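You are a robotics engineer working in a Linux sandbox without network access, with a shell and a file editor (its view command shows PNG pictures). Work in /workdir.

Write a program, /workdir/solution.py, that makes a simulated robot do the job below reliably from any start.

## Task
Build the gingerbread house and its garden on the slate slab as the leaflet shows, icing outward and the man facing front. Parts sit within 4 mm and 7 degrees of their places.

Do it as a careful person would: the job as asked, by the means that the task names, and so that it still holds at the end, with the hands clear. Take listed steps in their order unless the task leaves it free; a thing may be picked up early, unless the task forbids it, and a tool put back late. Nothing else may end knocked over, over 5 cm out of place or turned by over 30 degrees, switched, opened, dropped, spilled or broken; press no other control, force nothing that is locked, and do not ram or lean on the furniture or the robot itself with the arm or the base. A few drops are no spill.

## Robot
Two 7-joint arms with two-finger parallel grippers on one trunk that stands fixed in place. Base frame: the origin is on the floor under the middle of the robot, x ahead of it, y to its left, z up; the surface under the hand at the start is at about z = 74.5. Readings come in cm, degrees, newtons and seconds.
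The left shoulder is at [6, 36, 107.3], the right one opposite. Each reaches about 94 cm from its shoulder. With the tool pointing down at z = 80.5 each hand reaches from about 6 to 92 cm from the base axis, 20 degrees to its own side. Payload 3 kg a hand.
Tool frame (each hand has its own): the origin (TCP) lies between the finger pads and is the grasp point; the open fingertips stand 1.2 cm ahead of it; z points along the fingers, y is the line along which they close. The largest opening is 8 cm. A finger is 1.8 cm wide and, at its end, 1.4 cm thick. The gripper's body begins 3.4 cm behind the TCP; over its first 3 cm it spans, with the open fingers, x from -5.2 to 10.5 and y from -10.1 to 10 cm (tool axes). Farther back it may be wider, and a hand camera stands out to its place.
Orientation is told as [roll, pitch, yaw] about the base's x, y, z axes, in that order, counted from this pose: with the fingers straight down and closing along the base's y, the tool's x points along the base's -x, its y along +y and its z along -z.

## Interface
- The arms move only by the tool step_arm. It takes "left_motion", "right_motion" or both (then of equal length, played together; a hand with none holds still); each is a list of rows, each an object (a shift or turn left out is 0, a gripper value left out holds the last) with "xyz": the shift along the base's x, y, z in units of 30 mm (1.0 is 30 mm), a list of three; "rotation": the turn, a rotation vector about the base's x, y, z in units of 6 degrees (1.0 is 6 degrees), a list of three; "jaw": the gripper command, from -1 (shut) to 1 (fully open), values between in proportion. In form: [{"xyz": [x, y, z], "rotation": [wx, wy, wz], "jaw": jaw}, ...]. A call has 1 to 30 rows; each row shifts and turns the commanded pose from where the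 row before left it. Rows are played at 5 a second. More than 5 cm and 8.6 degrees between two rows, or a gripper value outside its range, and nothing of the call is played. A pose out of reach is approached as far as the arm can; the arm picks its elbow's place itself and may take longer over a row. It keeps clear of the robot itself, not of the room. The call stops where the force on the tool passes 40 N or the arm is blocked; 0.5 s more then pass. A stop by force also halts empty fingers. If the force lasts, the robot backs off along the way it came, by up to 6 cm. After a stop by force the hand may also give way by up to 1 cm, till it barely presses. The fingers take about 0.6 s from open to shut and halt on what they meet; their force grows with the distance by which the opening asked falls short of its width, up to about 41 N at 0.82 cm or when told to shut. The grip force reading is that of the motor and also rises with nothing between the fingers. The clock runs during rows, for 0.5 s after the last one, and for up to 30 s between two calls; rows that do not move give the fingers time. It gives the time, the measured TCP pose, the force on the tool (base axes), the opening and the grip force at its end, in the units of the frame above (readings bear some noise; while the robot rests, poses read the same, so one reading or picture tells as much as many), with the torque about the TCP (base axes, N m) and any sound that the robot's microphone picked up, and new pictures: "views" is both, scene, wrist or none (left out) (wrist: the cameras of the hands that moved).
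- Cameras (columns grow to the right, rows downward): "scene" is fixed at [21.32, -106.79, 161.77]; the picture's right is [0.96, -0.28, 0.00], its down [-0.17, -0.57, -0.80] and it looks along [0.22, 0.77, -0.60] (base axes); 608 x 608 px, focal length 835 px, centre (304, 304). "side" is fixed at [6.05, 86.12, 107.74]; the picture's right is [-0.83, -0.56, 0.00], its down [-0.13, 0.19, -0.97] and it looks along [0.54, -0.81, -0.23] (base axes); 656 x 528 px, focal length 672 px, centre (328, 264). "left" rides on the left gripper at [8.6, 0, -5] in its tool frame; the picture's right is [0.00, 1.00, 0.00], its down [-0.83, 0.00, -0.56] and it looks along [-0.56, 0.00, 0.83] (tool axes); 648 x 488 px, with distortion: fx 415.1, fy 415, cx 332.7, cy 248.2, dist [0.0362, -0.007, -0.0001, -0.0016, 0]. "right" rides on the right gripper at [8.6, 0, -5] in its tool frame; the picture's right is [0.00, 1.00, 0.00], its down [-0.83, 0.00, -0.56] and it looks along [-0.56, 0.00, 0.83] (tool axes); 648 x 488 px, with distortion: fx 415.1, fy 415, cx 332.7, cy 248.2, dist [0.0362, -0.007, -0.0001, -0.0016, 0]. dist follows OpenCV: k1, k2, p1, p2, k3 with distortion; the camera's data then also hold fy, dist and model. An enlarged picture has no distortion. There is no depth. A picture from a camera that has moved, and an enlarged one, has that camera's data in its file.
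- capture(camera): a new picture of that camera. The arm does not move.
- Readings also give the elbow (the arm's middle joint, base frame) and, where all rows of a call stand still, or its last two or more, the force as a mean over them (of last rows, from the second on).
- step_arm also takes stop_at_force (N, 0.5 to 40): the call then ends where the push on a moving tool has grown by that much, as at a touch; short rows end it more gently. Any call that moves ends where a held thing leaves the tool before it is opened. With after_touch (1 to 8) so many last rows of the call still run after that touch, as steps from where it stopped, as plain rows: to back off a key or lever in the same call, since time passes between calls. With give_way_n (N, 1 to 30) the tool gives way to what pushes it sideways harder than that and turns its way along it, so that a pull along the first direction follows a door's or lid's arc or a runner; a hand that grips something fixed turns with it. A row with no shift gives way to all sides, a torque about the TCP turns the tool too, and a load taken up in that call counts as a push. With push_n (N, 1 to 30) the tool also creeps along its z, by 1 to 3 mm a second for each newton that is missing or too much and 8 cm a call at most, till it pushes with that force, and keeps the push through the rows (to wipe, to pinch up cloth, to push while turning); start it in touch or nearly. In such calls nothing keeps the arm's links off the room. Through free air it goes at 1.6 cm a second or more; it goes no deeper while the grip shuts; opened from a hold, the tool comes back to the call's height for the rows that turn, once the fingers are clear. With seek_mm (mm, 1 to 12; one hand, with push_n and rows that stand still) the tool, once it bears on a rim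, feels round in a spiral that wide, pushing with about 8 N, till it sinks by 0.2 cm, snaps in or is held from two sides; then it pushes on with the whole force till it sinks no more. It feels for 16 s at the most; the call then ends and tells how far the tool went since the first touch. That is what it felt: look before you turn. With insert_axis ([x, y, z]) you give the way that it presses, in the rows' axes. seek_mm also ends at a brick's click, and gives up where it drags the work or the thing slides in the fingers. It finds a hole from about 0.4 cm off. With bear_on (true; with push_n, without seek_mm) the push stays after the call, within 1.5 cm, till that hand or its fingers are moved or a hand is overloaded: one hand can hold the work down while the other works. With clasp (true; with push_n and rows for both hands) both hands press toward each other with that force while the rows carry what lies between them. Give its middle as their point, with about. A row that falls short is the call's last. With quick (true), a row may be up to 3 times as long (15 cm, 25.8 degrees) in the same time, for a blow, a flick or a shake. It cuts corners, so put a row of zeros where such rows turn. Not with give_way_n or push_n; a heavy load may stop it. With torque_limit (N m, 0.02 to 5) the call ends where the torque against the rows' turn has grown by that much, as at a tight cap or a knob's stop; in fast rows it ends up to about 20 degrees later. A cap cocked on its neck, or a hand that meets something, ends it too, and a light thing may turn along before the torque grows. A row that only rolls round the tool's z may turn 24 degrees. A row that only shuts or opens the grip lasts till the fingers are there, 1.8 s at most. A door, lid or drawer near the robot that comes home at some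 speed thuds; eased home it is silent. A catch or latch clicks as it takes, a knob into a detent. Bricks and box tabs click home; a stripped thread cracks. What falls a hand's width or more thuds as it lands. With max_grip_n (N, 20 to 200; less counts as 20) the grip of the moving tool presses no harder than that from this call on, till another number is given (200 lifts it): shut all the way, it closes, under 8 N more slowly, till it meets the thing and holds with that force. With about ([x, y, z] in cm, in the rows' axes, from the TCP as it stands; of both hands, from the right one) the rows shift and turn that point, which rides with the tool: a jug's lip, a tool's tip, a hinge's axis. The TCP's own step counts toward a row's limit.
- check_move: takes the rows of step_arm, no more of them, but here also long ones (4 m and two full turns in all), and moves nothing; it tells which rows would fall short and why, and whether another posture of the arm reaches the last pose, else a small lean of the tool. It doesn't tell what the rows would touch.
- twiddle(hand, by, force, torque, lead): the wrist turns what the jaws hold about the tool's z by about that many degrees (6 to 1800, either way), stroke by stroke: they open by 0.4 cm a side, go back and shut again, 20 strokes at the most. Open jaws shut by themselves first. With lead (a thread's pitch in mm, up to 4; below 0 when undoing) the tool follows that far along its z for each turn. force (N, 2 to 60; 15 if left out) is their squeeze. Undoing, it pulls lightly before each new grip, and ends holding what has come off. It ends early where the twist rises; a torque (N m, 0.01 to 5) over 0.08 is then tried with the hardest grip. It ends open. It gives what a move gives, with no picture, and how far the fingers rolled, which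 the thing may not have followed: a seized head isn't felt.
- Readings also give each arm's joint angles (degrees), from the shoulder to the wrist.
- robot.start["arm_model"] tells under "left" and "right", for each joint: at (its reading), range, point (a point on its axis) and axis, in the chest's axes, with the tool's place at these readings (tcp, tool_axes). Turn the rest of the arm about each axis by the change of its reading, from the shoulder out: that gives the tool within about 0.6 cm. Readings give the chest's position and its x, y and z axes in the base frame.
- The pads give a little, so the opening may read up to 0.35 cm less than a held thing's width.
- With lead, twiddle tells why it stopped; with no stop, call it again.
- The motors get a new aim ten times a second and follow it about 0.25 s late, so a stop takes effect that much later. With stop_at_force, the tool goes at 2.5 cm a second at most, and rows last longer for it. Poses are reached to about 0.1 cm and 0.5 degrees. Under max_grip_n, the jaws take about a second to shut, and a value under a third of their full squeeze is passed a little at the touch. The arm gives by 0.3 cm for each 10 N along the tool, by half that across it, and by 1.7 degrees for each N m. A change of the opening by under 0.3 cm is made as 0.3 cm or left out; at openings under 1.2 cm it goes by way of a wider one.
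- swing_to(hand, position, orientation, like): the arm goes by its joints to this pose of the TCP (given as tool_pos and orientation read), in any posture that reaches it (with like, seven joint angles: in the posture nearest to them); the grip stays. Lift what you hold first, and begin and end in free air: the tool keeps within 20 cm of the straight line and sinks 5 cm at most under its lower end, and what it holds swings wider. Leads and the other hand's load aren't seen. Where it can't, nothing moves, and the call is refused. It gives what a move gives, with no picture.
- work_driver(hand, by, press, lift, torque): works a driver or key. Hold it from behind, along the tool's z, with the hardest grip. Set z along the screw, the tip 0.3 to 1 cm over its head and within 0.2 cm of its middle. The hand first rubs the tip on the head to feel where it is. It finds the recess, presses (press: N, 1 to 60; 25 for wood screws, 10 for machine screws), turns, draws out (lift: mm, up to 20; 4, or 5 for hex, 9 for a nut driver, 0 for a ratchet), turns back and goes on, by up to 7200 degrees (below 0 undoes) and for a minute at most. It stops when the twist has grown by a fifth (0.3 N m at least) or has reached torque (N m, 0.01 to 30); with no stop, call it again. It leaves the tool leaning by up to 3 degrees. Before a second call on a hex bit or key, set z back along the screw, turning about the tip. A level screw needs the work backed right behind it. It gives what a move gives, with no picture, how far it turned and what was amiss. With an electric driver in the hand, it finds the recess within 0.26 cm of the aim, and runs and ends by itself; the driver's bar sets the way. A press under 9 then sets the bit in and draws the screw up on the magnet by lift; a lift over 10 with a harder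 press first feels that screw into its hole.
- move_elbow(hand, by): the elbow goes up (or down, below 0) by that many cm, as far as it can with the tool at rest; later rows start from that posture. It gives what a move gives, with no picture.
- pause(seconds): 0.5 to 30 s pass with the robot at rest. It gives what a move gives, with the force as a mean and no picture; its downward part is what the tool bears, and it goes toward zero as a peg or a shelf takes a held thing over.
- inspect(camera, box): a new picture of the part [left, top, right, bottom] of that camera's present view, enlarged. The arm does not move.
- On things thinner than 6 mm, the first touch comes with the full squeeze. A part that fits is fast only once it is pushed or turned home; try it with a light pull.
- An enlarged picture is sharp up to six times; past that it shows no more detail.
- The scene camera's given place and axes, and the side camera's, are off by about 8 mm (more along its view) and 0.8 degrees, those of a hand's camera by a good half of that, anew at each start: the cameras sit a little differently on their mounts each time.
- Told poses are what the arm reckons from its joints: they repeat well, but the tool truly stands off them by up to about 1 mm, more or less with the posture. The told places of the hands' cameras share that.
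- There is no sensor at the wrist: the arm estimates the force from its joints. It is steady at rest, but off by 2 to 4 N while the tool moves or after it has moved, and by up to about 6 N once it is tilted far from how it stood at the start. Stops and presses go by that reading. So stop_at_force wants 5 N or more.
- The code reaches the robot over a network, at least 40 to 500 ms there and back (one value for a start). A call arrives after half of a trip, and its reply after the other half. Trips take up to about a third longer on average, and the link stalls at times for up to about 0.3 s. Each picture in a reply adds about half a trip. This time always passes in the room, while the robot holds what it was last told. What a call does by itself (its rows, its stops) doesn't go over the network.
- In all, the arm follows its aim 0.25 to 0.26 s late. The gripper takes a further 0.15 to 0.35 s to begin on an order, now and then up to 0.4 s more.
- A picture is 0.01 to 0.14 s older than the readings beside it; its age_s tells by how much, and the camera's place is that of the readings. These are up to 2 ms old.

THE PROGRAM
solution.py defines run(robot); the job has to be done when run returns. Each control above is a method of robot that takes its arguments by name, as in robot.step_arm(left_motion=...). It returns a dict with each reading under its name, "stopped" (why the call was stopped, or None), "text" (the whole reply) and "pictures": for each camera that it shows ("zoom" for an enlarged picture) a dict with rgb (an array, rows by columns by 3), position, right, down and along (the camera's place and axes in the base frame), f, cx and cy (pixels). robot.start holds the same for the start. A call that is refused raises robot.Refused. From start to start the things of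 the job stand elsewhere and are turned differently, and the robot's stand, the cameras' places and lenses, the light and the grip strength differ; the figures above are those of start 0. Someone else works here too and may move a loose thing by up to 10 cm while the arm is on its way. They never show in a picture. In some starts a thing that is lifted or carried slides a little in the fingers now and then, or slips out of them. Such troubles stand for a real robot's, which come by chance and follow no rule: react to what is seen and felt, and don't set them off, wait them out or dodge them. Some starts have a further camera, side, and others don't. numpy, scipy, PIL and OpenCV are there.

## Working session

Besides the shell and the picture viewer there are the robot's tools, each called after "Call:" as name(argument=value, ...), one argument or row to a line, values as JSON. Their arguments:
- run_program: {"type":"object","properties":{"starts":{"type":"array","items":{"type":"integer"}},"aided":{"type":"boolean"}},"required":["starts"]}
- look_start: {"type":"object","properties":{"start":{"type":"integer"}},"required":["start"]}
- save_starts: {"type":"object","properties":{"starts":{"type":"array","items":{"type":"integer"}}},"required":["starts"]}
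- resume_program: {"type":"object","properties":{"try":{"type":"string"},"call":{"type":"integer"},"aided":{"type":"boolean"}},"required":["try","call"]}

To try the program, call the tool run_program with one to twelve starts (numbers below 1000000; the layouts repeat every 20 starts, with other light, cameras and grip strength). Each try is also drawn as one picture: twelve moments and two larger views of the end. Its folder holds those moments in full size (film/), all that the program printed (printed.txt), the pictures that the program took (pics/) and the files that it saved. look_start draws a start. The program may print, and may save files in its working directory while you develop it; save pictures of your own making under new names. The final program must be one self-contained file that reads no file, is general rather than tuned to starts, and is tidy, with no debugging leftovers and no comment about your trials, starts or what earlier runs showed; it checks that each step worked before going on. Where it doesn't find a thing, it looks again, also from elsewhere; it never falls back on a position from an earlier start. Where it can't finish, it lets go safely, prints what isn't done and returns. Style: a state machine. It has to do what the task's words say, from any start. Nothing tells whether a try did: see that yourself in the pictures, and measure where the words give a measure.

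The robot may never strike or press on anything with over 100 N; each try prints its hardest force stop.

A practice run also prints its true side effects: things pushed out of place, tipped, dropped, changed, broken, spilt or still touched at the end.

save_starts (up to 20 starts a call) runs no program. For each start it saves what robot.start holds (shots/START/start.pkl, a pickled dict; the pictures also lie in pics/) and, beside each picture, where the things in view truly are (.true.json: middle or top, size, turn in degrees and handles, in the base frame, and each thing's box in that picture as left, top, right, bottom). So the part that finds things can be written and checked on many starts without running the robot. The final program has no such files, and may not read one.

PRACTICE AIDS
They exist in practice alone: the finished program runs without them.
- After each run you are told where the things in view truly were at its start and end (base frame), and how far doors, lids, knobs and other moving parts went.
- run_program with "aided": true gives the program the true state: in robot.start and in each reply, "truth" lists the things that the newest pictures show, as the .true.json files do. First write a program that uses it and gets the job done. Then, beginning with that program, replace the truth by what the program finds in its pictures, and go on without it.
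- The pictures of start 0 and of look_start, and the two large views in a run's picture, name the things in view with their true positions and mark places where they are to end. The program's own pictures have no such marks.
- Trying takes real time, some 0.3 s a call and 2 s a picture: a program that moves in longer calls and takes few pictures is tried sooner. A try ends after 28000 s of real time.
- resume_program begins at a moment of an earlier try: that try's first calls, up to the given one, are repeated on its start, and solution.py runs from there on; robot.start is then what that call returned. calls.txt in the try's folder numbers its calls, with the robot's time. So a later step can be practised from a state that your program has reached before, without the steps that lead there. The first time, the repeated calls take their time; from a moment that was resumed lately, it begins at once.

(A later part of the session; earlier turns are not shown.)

View /workdir/runs/034_start307/film.png

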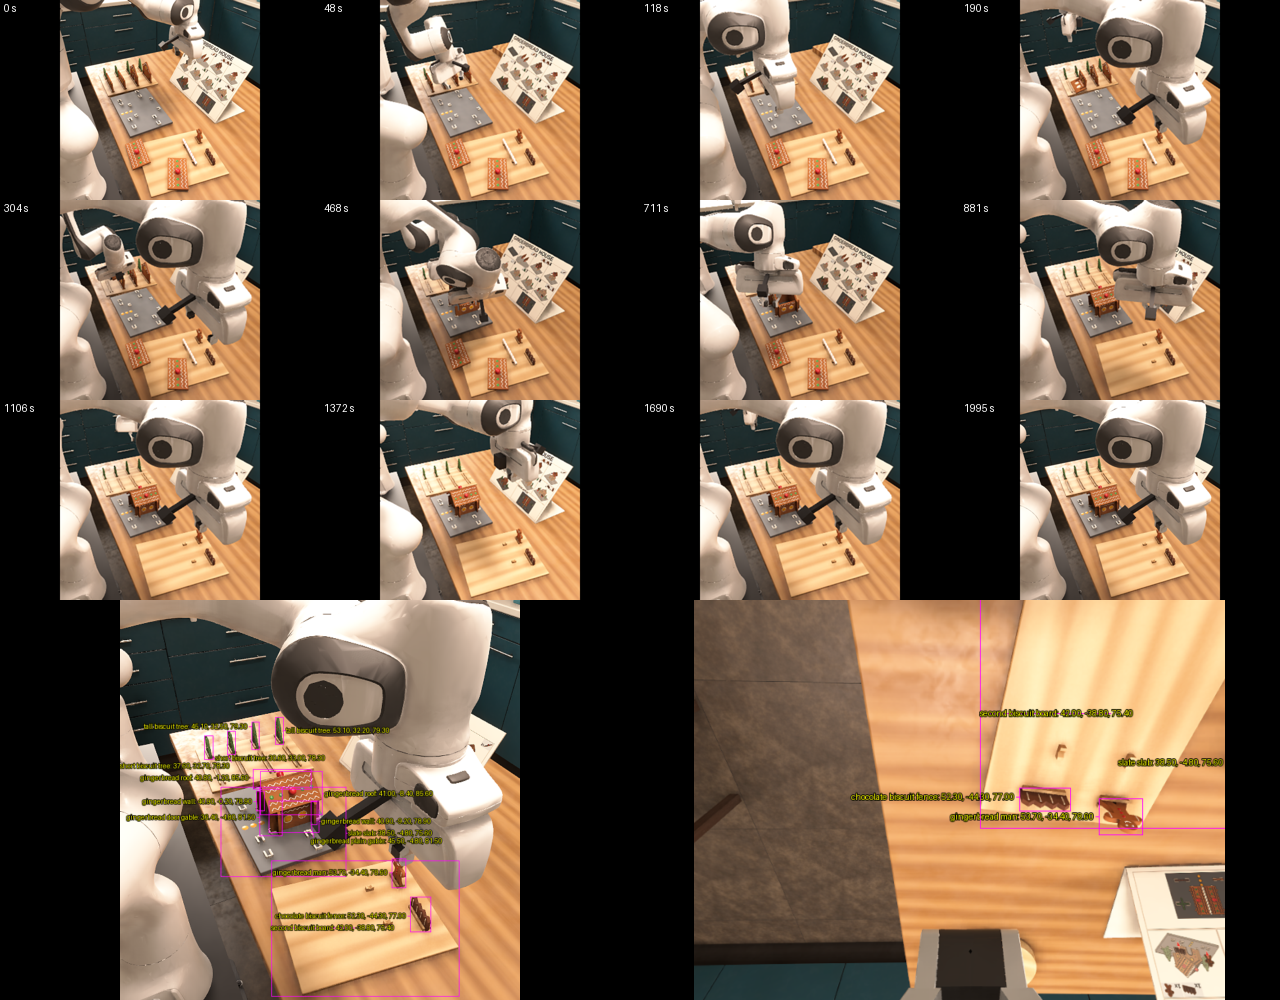

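```bash
cd /workdir; cat src/h_job.py
```

```text
# ---------------------------------------------------------------- the job

class Builder(Workshop):
    """The state machine. Each state is a method that returns the next state."""

    HOVER = 1.8
    SLACK = 0.2
    STATES_PER_STEP = 90

    def __init__(self, robot):
        super().__init__(robot)
        self.step = self.part = self.plan = None
        self.in_the_way = False
        self.tried_grips = []
        self.setbacks = 0

    def run(self):
        state, effort = self.find_slab, Counter()
        while state:
            effort[self.step] += 1
            try:
                state = self.give_up() if effort[self.step] > self.STATES_PER_STEP else state()
            except Trouble as trouble:
                print(f"Trouble: {trouble}")
                self.setbacks += 1
                if isinstance(trouble, Slipped):
                    self.parts.remove(trouble.part)
                state = self.recover

    # ---- helpers of the states

    def planner(self):
        return Planner(self.arms, self.part, self.target(self.step), self.step.engagement + self.HOVER,
                       self.things(but=self.part), self.tried_grips)

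    def held_grip(self):
        return Grip(self.part.kind, inverse(self.holder.in_hand), self.holder.opening)

    def hover(self, height):
        """The tool's pose that has the part so high above its goal."""
        return moved(self.plan.goal, height * UP) @ inverse(self.holder.in_hand)

    def height_to_go(self):
        return self.part.middle[2] - self.part.at(self.plan.goal).middle[2]

    def will_settle(self):
        """Whether the held part is right over its place, and so low that it is guided there once it is let go."""
        height = self.height_to_go()
        return (height < min(self.step.engagement - 0.2, 0.8)
                and is_at(self.part, moved(self.plan.goal, height * UP), 0.4, 4.0))

    def examine(self, views, spread):
        """Corrects the part's pose by close pictures. A gable that proves to be the other one swaps names with it."""
        part, others = self.part, self.things(but=self.part)
        sighting = refine_widely(part, views, others, spread)
        twin = part.kind in TWINS and refine(Thing(TWINS[part.kind], sighting.thing.pose), views, others, spread)
        if twin and twin.outweighs(sighting):
            sighting = twin
            for thing in self.parts:
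                thing.kind = TWINS.get(thing.kind, thing.kind)
        if sighting.confirmed:
            part.pose = sighting.thing.pose
        return sighting

    def glance(self, arm):
        """Corrects the part's pose by the picture of the hand that is about to take it."""
        sighting = refine(self.part, [self.photo(arm)], self.things(), (0.25, 0.25, 0.12, 0.7, 0.7, 1.5))
        if sighting.refuted or sighting.seen > 150 and not sighting.confirmed:
            raise Trouble(f"the {self.part.kind} is no longer where it was")
        if sighting.confirmed:
            self.part.pose = sighting.thing.pose

    def approach(self, opening):
        """Brings the plan's hand to just short of the part, and looks at it from there."""
        arm, tool = self.plan.arm, self.part.pose @ self.plan.grip.pose
        arm.set_jaws(opening)
        self.go(arm, tool @ shift(z=-(STAND_OFF if self.holder else APPROACH)))
        arm.retreat = arm.aim
        if not arm.move(tool @ shift(z=-APPROACH), stop_at_force=9):
            raise Trouble(f"the {arm.side} hand was stopped short of the {self.part.kind}")
        self.glance(arm)

    def measure_held(self):
        """Finds how the part sits in the fingers, and gives the sighting of it."""
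        arm = self.holder
        sighting = refine_held(self.part, self.both_views(arm, self.part), self.things(), arm.pose)
        if sighting.confirmed:
            arm.hold(self.part, sighting.thing.pose)
        return sighting

    def watch_held(self, descent=0.0):
        """Brings the free hand's camera to where it sees the held part; False where it does from nowhere."""
        return any(self.measure_held().confirmed for _ in self.vantages(self.part, descent))

    # ---- states: getting to know the table

    def find_slab(self):
        for y, arm in product((0, 25, -25), self.arms):
            self.park(self.other(arm))
            if self.travel(arm, looking((50, y, TABLE_HEIGHT), 48, -20 * arm.chain.outward, 68)):
                for slab in identify(["slab"], laid_out, [self.photo(arm)], []):
                    self.slab = slab.at(level_slab(slab.pose))
                    self.fixtures = [Thing("leaflet zone", shift(*self.slab.pose[:3, 3]))]
                    return self.calibrate
        print("The slab is not to be seen.")
        return self.finish

    def calibrate(self):
        views, directions = [], ((38, -100, 50), (21, -120, 75), (21, -30, 55), (21, 60, 80), (40, 30, 60))
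        for arm in self.arms:
            for distance, azimuth, elevation in directions:
                if self.travel(arm, looking(self.slab.middle, distance, azimuth * arm.chain.outward, elevation)):
                    views.append((arm, self.photo(arm)))
            self.park(arm)
        calibrate_cameras(self.arms, self.slab, views)
        return self.find_leaflet

    def find_leaflet(self):
        for azimuth, arm in product((25, 10), self.arms):
            if self.travel(arm, looking(self.slab.middle + (32, 0, 10), 54, -azimuth * arm.chain.outward, 36)):
                found = leaflet_in(self.photo(arm), [self.slab])
                if found:
                    self.fixtures = [found]
                    break
        return self.survey

    def survey(self):
        views = []
        for arm, side in zip(self.arms, SIDES.values()):
            board, count = apply(self.slab.pose, (32 * side, 1, 2)), len(views)
            for azimuth, elevation in ((0, 48), (45, 58), (0, 58), (-30, 60), (0, 70)):
                if len(views) < count + 2 and self.travel(arm, looking(board, 42, azimuth * side, elevation)):
                    views.append(self.photo(arm))
        self.parts = sorted(identify(self.missing(), laid_out, views, self.things()), key=lambda part: part.middle[0])
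        self.find_boards(views)
        return self.scan if self.missing() else self.choose

    def scan(self):
        """Looks all over the table for the parts that are missing."""
        for x, y in ((-32, 0), (32, 0), (0, 0), (-20, 18), (20, 18), (-50, 8), (50, 8)):
            if self.missing():
                self.take_stock(self.look_around(apply(self.slab.pose, (x, y, 0))))
        if self.step and not any(part.kind == self.step.kind for part in self.loose()) and not self.placed(self.step):
            print(f"The {self.step.name} is not to be seen.")
            return self.finish
        return self.choose

    def search(self):
        """Looks round the place where something has happened."""
        self.take_stock(self.look_around((self.part or self.slab).middle))
        return self.choose

    # ---- states: taking a part

    def choose(self):
        """Selects the next step and its part, or else a part that lies on that one or in its place."""
        if self.holder:
            return self.carry if self.setbacks < 3 else self.put_down
        self.step = next((step for step in self.steps if not self.placed(step)), None)
        if not self.step:
            return self.review
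        loose = self.loose()
        wanted = next((part for part in loose if part.kind == self.step.kind), None)
        if not wanted:
            return self.scan
        place = wanted.at(self.target(self.step))
        hindering = [part for part in self.parts if part is not wanted
                     and (rests_on(part, wanted) or part in loose and depths(place, part).max() > 0.1)]
        self.in_the_way = bool(hindering)
        self.part = max(hindering, key=lambda part: part.middle[2], default=wanted)
        return self.locate

    def locate(self):
        """Measures the part closely."""
        part, kind, sightings = self.part, self.part.kind, []
        lean = 1.5 if part.kind in PLATES and part.pose[2, 2] > 0.999 else 3.0
        for arm in self.vantages(part):
            view, _ = self.close_up(arm, part)
            sightings.append(self.examine([view], (0.35, 0.35, lean / 12, lean, lean, 3)))
            if sightings[-1].confirmed:
                break
        if all(sighting.refuted for sighting in sightings):
            self.dismiss(part)
            raise Trouble(f"the {part.kind} is not seen where it was")
        return self.choose if self.placed(self.step) or part.kind != kind else self.decide

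    def decide(self):
        """Plans how to take the part; where there is no way, or it has failed again and again, how to drag it."""
        planner = self.planner()
        self.plan = not self.in_the_way and (planner.transfer() or planner.relay()) or planner.fetch()
        if not self.plan or self.setbacks > 3:
            drag = dragging(self.part, self.arms, self.slab, self.things(but=self.part))
            if drag:
                self.plan = drag
                return self.drag
        if not self.plan:
            self.dismiss(self.part)
            raise Trouble(f"no grip fits the {self.part.kind}")
        return self.reach

    def drag(self):
        arm, part = self.plan.arm, self.part
        change = self.plan.goal @ inverse(part.pose)
        self.approach(0)
        if not arm.move(part.pose @ self.plan.grip.pose @ shift(z=-0.6), 0.5, stop_at_force=9):
            raise Trouble(f"the fingers met something at the {part.kind}")
        arm.drag(change)
        self.parts.remove(part)
        self.setbacks = 0
        return self.search

    def reach(self):
        self.tried_grips.append(self.plan.grip)
        self.approach(opening_for(self.plan.grip.width, GRASP_PLAY))
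        return self.grasp

    def grasp(self):
        arm, grip, part = self.plan.arm, self.plan.grip, self.part
        tool = part.pose @ grip.pose
        if arm.move(tool @ shift(z=0.5 - APPROACH)):
            arm.move(tool, 0.5, stop_at_force=9)
        if gap(arm.pose, tool)[0] > 0.35:
            raise Trouble(f"the fingers met something at the {part.kind}")
        self.glance(arm)
        if gap(part.pose @ grip.pose, tool)[0] > 0.5:
            raise Trouble(f"the {part.kind} has shifted")
        arm.set_jaws(0)
        if not max(grip.width - 0.6, EMPTY) < arm.opening < grip.width + 0.4:
            arm.set_jaws(opening_for(grip.width, GRASP_PLAY))
            raise Trouble(f"the fingers did not close on the {part.kind}")
        return self.take_over if self.holder else self.lift

    def lift(self):
        arm, part = self.plan.arm, self.part
        arm.hold(part, arm.pose @ inverse(self.plan.grip.pose))
        if not arm.move(moved(arm.aim, 2.5 * way_out(part, self.things(but=part))), 0.5, stop_at_force=15):
            arm.let_go(APPROACH)
            raise Trouble(f"the {part.kind} does not come free")
        self.setbacks = 0
        return self.carry

    # ---- states: passing a part to the other hand

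    def present(self):
        giver = self.holder
        plan = self.planner().handover(giver, self.held_grip())
        if not plan:
            return self.put_down
        self.go(giver, plan.goal @ inverse(giver.in_hand))
        if not self.watch_held():
            return self.put_down
        self.plan = self.planner().handover(giver, self.held_grip(), self.part.pose)
        return self.reach if self.plan else self.present

    def take_over(self):
        giver, taker = self.holder, self.plan.arm
        giver.let_go(STAND_OFF)
        taker.hold(self.part, taker.pose @ inverse(self.plan.grip.pose))
        if not giver.withdraw():
            raise Trouble(f"the {giver.side} hand does not come free")
        self.park(giver)
        return self.carry

    # ---- states: setting a part in

    def carry(self):
        if self.in_the_way:
            return self.put_down
        self.plan = self.planner().setting(self.holder, self.held_grip(), self.SLACK)
        if not self.plan:
            return self.present
        height = self.step.engagement + self.HOVER
        self.go(self.holder, self.hover(height))
        return self.align if self.watch_held(height) else self.put_down

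    def align(self):
        """Brings the part right above its place, by how it has been seen to sit in the fingers."""
        arm, height = self.holder, self.step.engagement + self.HOVER
        distance, angle = gap(arm.pose, self.hover(height))
        settled = distance < 0.35 and angle < 2.5
        if not settled:
            self.plan = self.planner().setting(arm, self.held_grip(), self.SLACK)
            if not self.plan or gap(arm.pose, self.hover(height))[1] > 20:
                return self.carry
        if not arm.move(self.hover(height), 0.5, stop_at_force=10):
            raise Trouble(f"the {self.part.kind} met something above its place")
        if settled:
            return self.insert
        return self.align if self.measure_held().confirmed else self.carry

    def insert(self):
        arm, drop = self.holder, self.plan.drop
        arm.retreat = arm.aim
        for force in (7, 12):
            now = self.height_to_go()
            stages = [(now + 0.1, 0.25), (self.step.engagement - 0.6, 0.25), (drop + 0.5, 0.4), (drop, 0.12)]
            for height, pace in stages:
                if drop <= height <= now + 0.1:
                    now = height - 0.1
                    if not arm.move(self.hover(height), pace, stop_at_force=force):
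                        break
            if not self.measure_held().refuted and self.will_settle():
                return self.release
        raise Trouble(f"the {self.part.kind} does not go in")

    def release(self):
        arm = self.holder
        arm.let_go(APPROACH)
        self.part.pose = self.plan.goal
        if not arm.withdraw():
            raise Trouble(f"the {arm.side} hand does not come free")
        return self.check

    def check(self):
        sighting = self.examine(self.both_views(self.plan.arm, self.part), (0.25, 0.25, 0.25, 2.5, 2.5, 2.5))
        if not (sighting.confirmed and self.placed(self.step)):
            raise Trouble(f"the {self.step.name} is not seen in its place")
        print(f"The {self.step.name} is in its place.")
        for lessons in [self.tried_grips, self.dismissed] + [arm.dead_ends for arm in self.arms]:
            lessons.clear()
        return self.choose

    def review(self):
        """Looks at the finished work from all sides."""
        self.part = None
        self.take_stock(self.look_around(self.slab.middle))
        return self.finish if all(map(self.placed, self.steps)) else self.choose

    # ---- states: after trouble, and at the end

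    def recover(self):
        reply = self.robot.pause(seconds=3)
        for arm in self.arms:
            arm.read(reply)
        for arm in self.arms:
            arm.withdraw()
        return self.search if self.parts else self.find_slab

    def put_down(self):
        """Lays the held part on a free spot of the table, or where it is if none can be reached."""
        arm = self.holder
        for tool in islice(free_spots(arm, self.slab, self.things(but=arm.held)), 6):
            if self.travel(arm, tool):
                break
        arm.set_down()
        return self.search

    def give_up(self):
        with suppress(Trouble):
            for arm in self.arms:
                arm.withdraw()
            if self.holder:
                self.put_down()
        return self.finish()

    def finish(self):
        for arm in self.arms:
            with suppress(Trouble):
                if arm.held:
                    arm.set_down()
            with suppress(Trouble):
                self.park(arm)
        left = [step.name for step in self.steps if not (self.slab and self.placed(step))]
        print(f"Not done: {', '.join(left)}." if left else "The house and its garden are built.")


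def run(robot):
    Builder(robot).run()
```

```bash
cd /workdir; cat src/g_shop.py; cat src/c_arm.py
```

```text
# ---------------------------------------------------------------- the table and what is on it

NEAR, ALIGNED = 0.3, 4.5
TALLEST_PART = 13.0


@dataclass(eq=False)
class Step:
    """One part to be set in: its place in the slab's frame, and the height above it at which it first touches."""
    name: str
    kind: str
    place: np.ndarray
    engagement: float = CLIP_HEIGHT


def leaflet_steps():
    steps = [Step(f"{side} wall", "wall", WALL_PLACES[side]) for side in SIDES]
    steps += [Step("door gable", "door gable", shift(y=-2), 6.0),
              Step("plain gable", "plain gable", shift(y=7) @ turn("z", 180), 6.0)]
    steps += [Step(f"{side} roof", "roof", ROOF_PLACES[side]) for side in SIDES]
    steps += [Step("candy stick", "stick", STICK_PLACE, 1.0)]
    for kind, yaw, engagement in (("short tree", 0, CLIP_HEIGHT), ("tall tree", 90, 6.0)):
        # The far side comes first, so that it gets the nearer of two like parts.
        steps += [Step(f"{side} {kind}", kind, TREE_PLACES[side] @ turn("z", yaw), engagement)
                  for side in ("right", "left")]
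    return steps + [Step("man", "man", MAN_PLACE), Step("fence", "fence", FENCE_PLACE)]


def is_at(part, place, distance=NEAR, angle=ALIGNED):
    """Whether the part is within so many cm and degrees of the place."""
    if part.kind == "stick":
        turned = np.degrees(np.arccos(min(1.0, abs(part.pose[:3, 1] @ place[:3, 1]))))
    else:
        turned = min(gap(part.pose, pose)[1] for pose in equivalents(part.kind, place))
    return turned < angle and np.linalg.norm(part.middle - apply(place, part.shape.middle)) < distance


def rests_on(upper, lower):
    return upper.middle[2] > lower.middle[2] and depths(upper.at(moved(upper.pose, -0.6 * UP)), lower).max() > 0.2


class Workshop:
    """What is known of the things on the table, and how the arms get about among them and look at them."""

    def __init__(self, robot):
        self.robot = robot
        self.arms = [Arm(robot, side) for side in SIDES]
        self.steps = leaflet_steps()
        self.slab, self.fixtures, self.parts = None, [], []
        self.dismissed = []

    # ---- what is known

    def things(self, but=None):
        return [thing for thing in [self.slab] + self.fixtures + self.parts if thing and thing is not but]

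    def missing(self):
        """The kinds of the parts whose whereabouts are unknown."""
        return list((Counter(step.kind for step in self.steps) - Counter(part.kind for part in self.parts)).elements())

    def target(self, step):
        return self.slab.pose @ step.place

    def placed(self, step):
        """The part that is in this step's place, or None."""
        return next((part for part in self.parts if part.kind == step.kind and is_at(part, self.target(step))), None)

    def dismiss(self, part):
        """Forgets a part that proved of no use, so that it is looked for anew."""
        self.parts.remove(part)
        self.dismissed.append(part)

    def loose(self):
        placed = [self.placed(step) for step in self.steps]
        return [part for part in self.parts if part not in placed]

    @property
    def holder(self):
        return next((arm for arm in self.arms if arm.held), None)

    def other(self, arm):
        return self.arms[arm is self.arms[0]]

    def free_arms(self, point):
        """The arms that hold nothing, the one nearest to the point first."""
        return sorted((arm for arm in self.arms if not arm.held),
                      key=lambda arm: np.linalg.norm(point - arm.chain.shoulder))

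    # ---- getting about

    def try_travel(self, arm, goal):
        if np.allclose(arm.aim, goal, atol=0.01):
            return True
        floor = TABLE_HEIGHT + TALLEST_PART if self.missing() else BOARD_CLEARANCE
        for refusals in range(4):
            ways = routes(arm, self.other(arm), goal, self.things(but=arm.held), floor)
            way = next(islice(ways, refusals, None), None)
            if way is None:
                break
            start, end, joints = way
            if arm.move(start, 2.0) and arm.swing(end, joints) and arm.move(goal, 1.0, stop_at_force=12):
                return True
            if arm.stopped:
                raise Trouble(f"the {arm.side} arm did not get on: {arm.stopped}")
        return False

    def park(self, arm):
        return not arm.held and any(self.try_travel(arm, shift(x, y * arm.chain.outward, 110) @ FINGERS_DOWN)
                                    for x, y in ((36, 55), (42, 42), (48, 30)))

    def travel(self, arm, goal):
        """Goes to the pose by a clear way, with the other arm moved aside if need be. False where there is none."""
        return arm.chain.solve(goal) is not None and (
            self.try_travel(arm, goal) or any(self.park(aside) and self.try_travel(arm, goal)
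                                              for aside in (self.other(arm), arm, self.other(arm))))

    def go(self, arm, goal):
        if not self.travel(arm, goal):
            arm.dead_ends.append(goal)
            raise Trouble(f"the {arm.side} arm finds no clear way")

    # ---- looking

    def photo(self, arm, box=None):
        if box is None:
            picture = self.robot.capture(camera=arm.side)["pictures"][arm.side]
        else:
            picture = self.robot.inspect(camera=arm.side, box=box)["pictures"]["zoom"]
        fingers = [(solid, arm.pose) for solid in finger_solids(round(arm.opening, 2))]
        return View(picture, arm.camera_pose(picture), fingers + self.other(arm).solids(), arm.cast)

    def anchor(self, views):
        """Corrects the common pose of these pictures by the slab in them, and gives the sighting of it."""
        sighting = refine(self.slab, views, self.things(), (0.12, 0.12, 0.12, 0.1, 0.1, 0.15))
        for view in views if sighting.confirmed else []:
            view.pose = self.slab.pose @ inverse(sighting.thing.pose) @ view.pose
        return sighting

    def close_up(self, arm, thing):
        """An enlarged picture of the thing, and the sighting of the slab that goes with it."""
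        whole = self.photo(arm)
        pixels = whole.project(apply(thing.pose, thing.shape.skin))
        extent = np.ptp(pixels, axis=0) + 5 * whole.focal / np.linalg.norm(thing.middle - whole.eye)
        size = whole.size * np.clip((extent / whole.size).max(), 0.25, 1.0)
        corner = np.clip((pixels.min(0) + pixels.max(0) - size) / 2, 0, whole.size - size)
        enlarged = self.photo(arm, [int(value) for value in (*corner, *(corner + size))])
        return enlarged, self.anchor([whole, enlarged])

    def both_views(self, arm, thing):
        """The pictures of a thing at this arm's fingers: its own, and a close one from the other hand."""
        own = self.photo(arm)
        beside, slab = self.close_up(self.other(arm), thing)
        if self.anchor([own]).refuted and slab.refuted:
            raise Trouble("the slab is not where it was")
        return [own, beside]

    def vantages(self, thing, descent=0.0):
        """Brings a free hand's camera to one good view of the thing after another, and yields its arm."""
        sights = []
        for arm in self.free_arms(thing.middle):
            other = self.other(arm)
            if np.linalg.norm(other.pose[:2, 3] - thing.middle[:2]) < 25:
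                self.park(other)
            for tool in viewpoints(arm, other, thing, self.things(but=thing), descent)[:30]:
                sight = unit((tool @ CAMERA_PLACE)[:3, 3] - thing.middle)
                if len(sights) < 3 and all(sight @ earlier < 0.85 for earlier in sights) and self.travel(arm, tool):
                    sights.append(sight)
                    yield arm

    def look_around(self, point):
        """Pictures of the table round a point, from up to four sides."""
        views, azimuths = [], [0, 110, -110, 55, -55, 180]
        centre = np.r_[point[:2], TABLE_HEIGHT + 4]
        for arm in self.free_arms(centre):
            if len(views) < 3:
                self.park(self.other(arm))
                for azimuth in list(azimuths):
                    directions = product((40, 33), azimuth + np.array([0, 20, -20]), (55, 67, 45))
                    tools = stations(arm, self.other(arm), centre, self.things(), directions)
                    if len(views) < 4 and any(self.travel(arm, tool) for tool, _ in islice(tools, 4)):
                        views.append(self.photo(arm))
                        azimuths.remove(azimuth)
        return views

    def follow_slab(self, views):
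        """Finds the slab anew after it has been moved, and with it all that stands on it."""
        riders = [part for part in self.parts if part not in self.loose()]
        for slab in identify(["slab"], laid_out, views, self.fixtures + self.loose()):
            change = level_slab(slab.pose) @ inverse(self.slab.pose)
            for thing in [self.slab] + riders:
                thing.pose = change @ thing.pose

    def find_boards(self, views):
        for found in filter(None, (board_under(kind, self.loose(), views) for kind in BOARDS)):
            self.fixtures = [thing for thing in self.fixtures if thing.kind != found.kind] + [found]

    def find_missing(self, views):
        def in_place(evidence):
            return [(self.target(step), (0.3, 0.3, 0.3, 3, 3, 3))
                    for step in self.steps if step.kind == evidence.kind and not self.placed(step)]

        def in_rack(evidence):
            rest = shift(z=STICK_REST_HEIGHT) @ turn("z", 90) if evidence.kind == "stick" else np.eye(4)
            return [(thing.pose @ shift(x, y) @ rest, (0.4, 0.4, 0.3, 1, 1, 3))
                    for thing in self.fixtures for kind, x, y in BOARDS.get(thing.kind, []) if kind == evidence.kind]

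        def anyhow(evidence):
            return in_place(evidence) + in_rack(evidence) + laid_out(evidence) + tumbled(evidence)

        def admissible(thing):
            return sum(thing.kind == other.kind and is_at(thing, other.pose, 1.0, 15) for other in self.dismissed) < 3

        self.parts[:0] = identify(self.missing(), anyhow, views, self.things(), admissible)

    def take_stock(self, views):
        """Checks all things against the pictures, and finds again those that are gone from where they were."""
        slabs = [self.anchor([view]) for view in views]
        if sum(slab.refuted for slab in slabs) > sum(slab.confirmed for slab in slabs):
            self.follow_slab(views)
        self.find_missing(views)
        count, held = len(self.parts), [arm.held for arm in self.arms]
        for part in sorted(self.parts, key=lambda part: -part.middle[2]):
            placed = filter(None, map(self.placed, self.steps))
            if part in held or any(rests_on(upper, part) for upper in placed):
                continue
            sighting = refine_widely(part, views, self.things(), (0.3, 0.3, 0.2, 2, 2, 2))
            if sighting.refuted:
                self.parts.remove(part)
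            elif sighting.confirmed and not is_at(sighting.thing, part.pose, 0.25, 3):
                part.pose = sighting.thing.pose
        if len(self.parts) < count:
            self.find_missing(views)
            self.find_boards(views)


# ---------------------------------------------------------------- the arms

FINGERS_DOWN = turn("y", 180)
FULL_OPENING = 8.0
EMPTY = 0.4
GRIP_FORCE, DRAG_FORCE = 20.0, 5.0
MAX_ROWS = 30
APPROACH = 4.5
GRASP_PLAY = 1.6
RELEASE_PLAY = 1.0
JOINT_MARGIN, AT_EASE = 6.0, 18.0
COLUMN_RADIUS = 14.5
CAMERA_PLACE = frame((0, 1, 0), (-0.827, 0, -0.562), (-0.562, 0, 0.827), (8.6, 0, -5))


class Trouble(Exception):
    """A step did not work."""


class Slipped(Trouble):
    """The held part has left the fingers."""

    def __init__(self, part):
        super().__init__(f"the {part.kind} slipped out of the fingers")
        self.part = part


class Chain:
    """The kinematics of one arm."""

    def __init__(self, model, chest):
        self.rest, self.limits = np.array(model["at"]), np.array(model["range"])
        self.points = apply(chest, model["point"])
        self.axes = np.array(model["axis"]) @ chest[:3, :3].T
        self.tool = chest @ frame(*model["tool_axes"], model["tcp"])
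        self.shoulder = self.points[0]
        self.outward = np.sign(self.shoulder[1])

    def forward(self, joints):
        """The tool's pose, and a point on and the direction of each joint's axis."""
        pose, points, axes = np.eye(4), np.empty((7, 3)), np.empty((7, 3))
        for i, angle in enumerate(np.radians(joints - self.rest)):
            points[i], axes[i] = pose[:3, :3] @ self.points[i] + pose[:3, 3], pose[:3, :3] @ self.axes[i]
            step = np.eye(4)
            step[:3, :3] = cv2.Rodrigues(self.axes[i] * angle)[0]
            step[:3, 3] = self.points[i] - step[:3, :3] @ self.points[i]
            pose = pose @ step
        return pose @ self.tool, points, axes

    def ease(self, joints):
        """How many degrees the joints are from their limits, from a stretched elbow and from a straight wrist."""
        if joints is None:
            return -np.inf
        return min(*(joints - self.limits[:, 0]), *(self.limits[:, 1] - joints), joints[3] - 32, abs(joints[5]) + 3)

    def follow(self, goal, seed):
        """Joint angles near the seed that reach the pose without a roll of the upper arm, or None."""
        joints, free = np.array(seed, float), [0, 1, 3, 4, 5, 6]
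        joints[3] = max(joints[3], 45)
        for _ in range(20):
            tool, points, axes = self.forward(joints)
            error = difference(tool, goal)
            if np.abs(error).max() < 0.03:
                return joints
            jacobian = np.c_[np.radians(np.cross(axes, tool[:3, 3] - points)), axes][free]
            step = np.linalg.solve(jacobian @ jacobian.T + 1e-4 * np.eye(6), jacobian @ error)
            joints[free] += step * min(1, 25 / np.abs(step).max())
        return None

    def posture(self, goal, roll):
        """Joint angles that reach the pose with the upper arm rolled so far and the elbow high, or None."""
        toward = heading(goal[:3, 3] - self.shoulder) * self.axes[0, 2]
        seed = np.array([toward - 0.8 * roll, 15, roll, 110, 0, 60, 0])
        left = self.forward(seed)[0][:3, :3].T @ goal[:3, :3]
        seed[6] = heading((left[0, 0] + left[1, 1], left[1, 0] - left[0, 1])) * np.sign(self.axes[6] @ self.tool[:3, 2])
        joints = self.follow(goal, seed)
        if joints is None:
            return None
        elbow = self.forward(joints)[1][3]
        if roll and (abs(joints[1]) > 50 or elbow[1] * self.outward < 22):
            return None
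        joints[6] = wrapped(joints[6] - self.limits[6].mean()) + self.limits[6].mean()
        return joints

    def solve(self, goal):
        """Joint angles that reach the pose at ease, with the elbow as upright as that allows; or None."""
        stretch, postures = np.linalg.norm(apply(goal, (0, 0, -21)) - self.shoulder), [None]
        for roll in [] if stretch > 82 else [0] if stretch > 62 else [0, 30, -30, 55, -55, 75, -75]:
            postures.append(self.posture(goal, roll * self.outward))
            if self.ease(postures[-1]) > AT_EASE:
                break
        best = max(postures, key=self.ease)
        return best if self.ease(best) > JOINT_MARGIN and self.clears_column(best) else None

    def bend(self, first, last):
        """How far the hand, on its way by the joints from one posture to another, strays from the straight way."""
        poses = [self.forward(joints)[0] for joints in np.linspace(first, last, 5)]
        steps = np.linspace(np.zeros(6), difference(poses[0], poses[-1]), 5)
        return max(np.dot(gap(pose, advanced(poses[0], step)), (1, 0.2)) for pose, step in zip(poses, steps))

    def spheres(self, joints):
        """Centres and radii of spheres that cover the arm and its hand."""
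        tool, points, _ = self.forward(joints)
        line = [points[0], points[3], points[4], apply(tool, (0, 0, -21)), apply(tool, (0, 0, -10))]
        links = np.concatenate([np.linspace(a, b, count)
                                for a, b, count in zip(line, line[1:], (5, 7, 2, 3))])
        hand = apply(tool, [(0, -7, -7), (0, 7, -7), (8.5, 0, -7), (0, 0, -2)])
        return np.r_[links, hand], np.r_[np.full(len(links), 7.0), np.full(len(hand), 4.5)]

    def link_room(self, joints, points):
        """The least distance of the arm, from its elbow to its wrist, from the points and from the table."""
        centres, radii = (values[5:14] for values in self.spheres(joints))
        points = points[points[:, 2] > centres[:, 2].min() - 12]
        return (cdist(points, centres) - radii).min(initial=(centres[:, 2] - radii).min() - TABLE_HEIGHT)

    def clears_column(self, joints):
        """Whether the arm keeps its distance from the column on which the other arm stands."""
        centres, radii = self.spheres(joints)
        offsets = centres - self.shoulder * (1, -1, 1)
        offsets[:, 2] = np.maximum(offsets[:, 2], 0)
        return (np.linalg.norm(offsets, axis=1) - radii).min() > COLUMN_RADIUS


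class Arm:
    """One arm with its gripper and its camera."""

    def __init__(self, robot, side):
        self.robot, self.side = robot, side
        chest = frame(*robot.start["chest axes"], robot.start["chest position"])
        self.chain = Chain(robot.start["arm_model"][side], chest)
        self.mount = np.eye(4)
        self.cast = np.array([0.08, 0.07])
        self.held = None
        self.in_hand = None
        self.retreat = None
        self.dead_ends = []
        self.read(robot.start)
        self.aim = self.pose

    def read(self, reply):
        self.pose = (shift(*reply[f"{self.side}_tool_pos"])
                     @ turn("xyz", reply[f"{self.side}_orientation"]) @ FINGERS_DOWN)
        self.joints = np.array(reply[f"{self.side}_joint angles"])
        self.opening = reply[f"{self.side}_grip_width"]
        self.stopped = reply.get("stopped")
        if self.held:
            self.held.pose = self.pose @ self.in_hand
            if self.opening < EMPTY:
                part, self.held = self.held, None
                self.aim = self.pose
                raise Slipped(part)

    def finish(self, reply, aim):
        """Takes in the reply to a motion, and tells whether it ran to its end."""
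        self.read(reply)
        arrived = not self.stopped and gap(self.pose, aim)[0] < 0.6
        self.aim = aim if arrived else self.pose
        return arrived

    def move(self, goal, pace=3.0, **options):
        """Goes in a straight line, by so many cm a row. False where it does not get there."""
        step = difference(self.aim, goal)
        if np.abs(step).max() < 0.01:
            return True
        count = int(max(np.linalg.norm(step[:3]) / pace, np.linalg.norm(step[3:]) / min(8, 6 * pace))) + 1
        step = step / count
        row = {"xyz": list(step[:3] / 3), "rotation": list(step[3:] / 6)}
        for done in range(0, count, MAX_ROWS):
            rows = [row] * min(MAX_ROWS, count - done)
            reply = self.robot.step_arm(**{f"{self.side}_motion": rows}, **options)
            if not self.finish(reply, advanced(self.aim, step * len(rows))):
                return False
        return True

    def swing(self, goal, joints, splits=4):
        """Goes by the joints, in legs too short to stray from that way. False where it does not get there."""
        orientation = Rotation.from_matrix((goal @ FINGERS_DOWN)[:3, :3]).as_euler("xyz", degrees=True)
        if not splits or self.chain.bend(self.joints, joints) < (1.2 if self.held else 2.0):
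            with suppress(self.robot.Refused):
                reply = self.robot.swing_to(hand=self.side, position=list(goal[:3, 3]),
                                            orientation=list(orientation), like=list(joints))
                return self.finish(reply, goal)
        halfway = (self.joints + joints) / 2
        return splits > 0 and (self.swing(self.chain.forward(halfway)[0], halfway, splits - 1)
                               and self.swing(goal, joints, splits - 1))

    def set_jaws(self, opening):
        row = {"jaw": 2 * min(opening / FULL_OPENING, 1) - 1}
        self.read(self.robot.step_arm(**{f"{self.side}_motion": [row]}, max_grip_n=GRIP_FORCE))

    def hold(self, part, pose):
        if not self.held:
            self.retreat = None
        self.held, self.in_hand, part.pose = part, inverse(self.pose) @ pose, pose

    def let_go(self, way_back):
        self.held, self.retreat = None, self.aim @ shift(z=-way_back)
        self.set_jaws(self.opening + RELEASE_PLAY + 0.1)

    def withdraw(self):
        """Takes the hand back out from among the things, if it is there."""
        retreat, self.retreat = self.retreat, None
        return retreat is None or self.move(retreat, 0.5, stop_at_force=15)

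    def set_down(self):
        """Lowers the held part till it touches something, and lets go of it."""
        height = lowest(self.held.shape.solids, self.held.pose) - TABLE_HEIGHT
        self.move(moved(self.aim, -(height + 1) * UP), 0.3, stop_at_force=6)
        self.let_go(APPROACH)
        self.withdraw()

    def drag(self, change):
        """Feels down for what lies under the fingers, and draws it along by this change of its pose."""
        self.move(self.aim @ shift(z=1.2), 0.12, stop_at_force=6)
        self.move(change @ self.aim, 0.3, push_n=DRAG_FORCE, stop_at_force=20)
        self.retreat = self.aim @ shift(z=-APPROACH)
        self.withdraw()

    def solids(self):
        """The hand's solids, each with the pose that it is given in."""
        return [(solid, self.pose) for solid in HAND_BODY + finger_solids(round(self.opening, 2))]

    def camera_pose(self, picture):
        """Where the camera is, by the picture's told axes and the calibrated mount."""
        told = frame(picture["right"], picture["down"], picture["along"])
        told[:3, 3] = self.pose[:3, 3] + (told @ inverse(CAMERA_PLACE))[:3, :3] @ CAMERA_PLACE[:3, 3]
        return told @ self.mount


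def looking(target, distance, azimuth, elevation, roll=0.0):
    """The tool's pose whose camera looks at the target, along that heading and so far down."""
    camera = turn("z", azimuth) @ turn("y", elevation) @ frame((0, 1, 0), (0, 0, 1), (1, 0, 0)) @ turn("z", roll)
    return shift(*target) @ camera @ shift(z=-distance) @ inverse(CAMERA_PLACE)
```

```bash
cd /workdir; grep -n -i "left the tool\|stopped" runs/034_start307/calls.txt | cut -c1-260 | head -20; head -5 runs/034_start307/calls.txt | cut -c1-300; wc -l runs/034_start307/calls.txt; ls runs/034_start307/film
```

```text
1 1.4 s swing_to
2 3.3 s swing_to
3 4.9 s swing_to
4 7.0 s swing_to
5 8.2 s swing_to
1147 runs/034_start307/calls.txt
00_0s.png
01_48s.png
02_118s.png
03_190s.png
04_304s.png
05_468s.png
06_711s.png
07_881s.png
08_1106s.png
09_1372s.png
10_1690s.png
11_1995s.png
```

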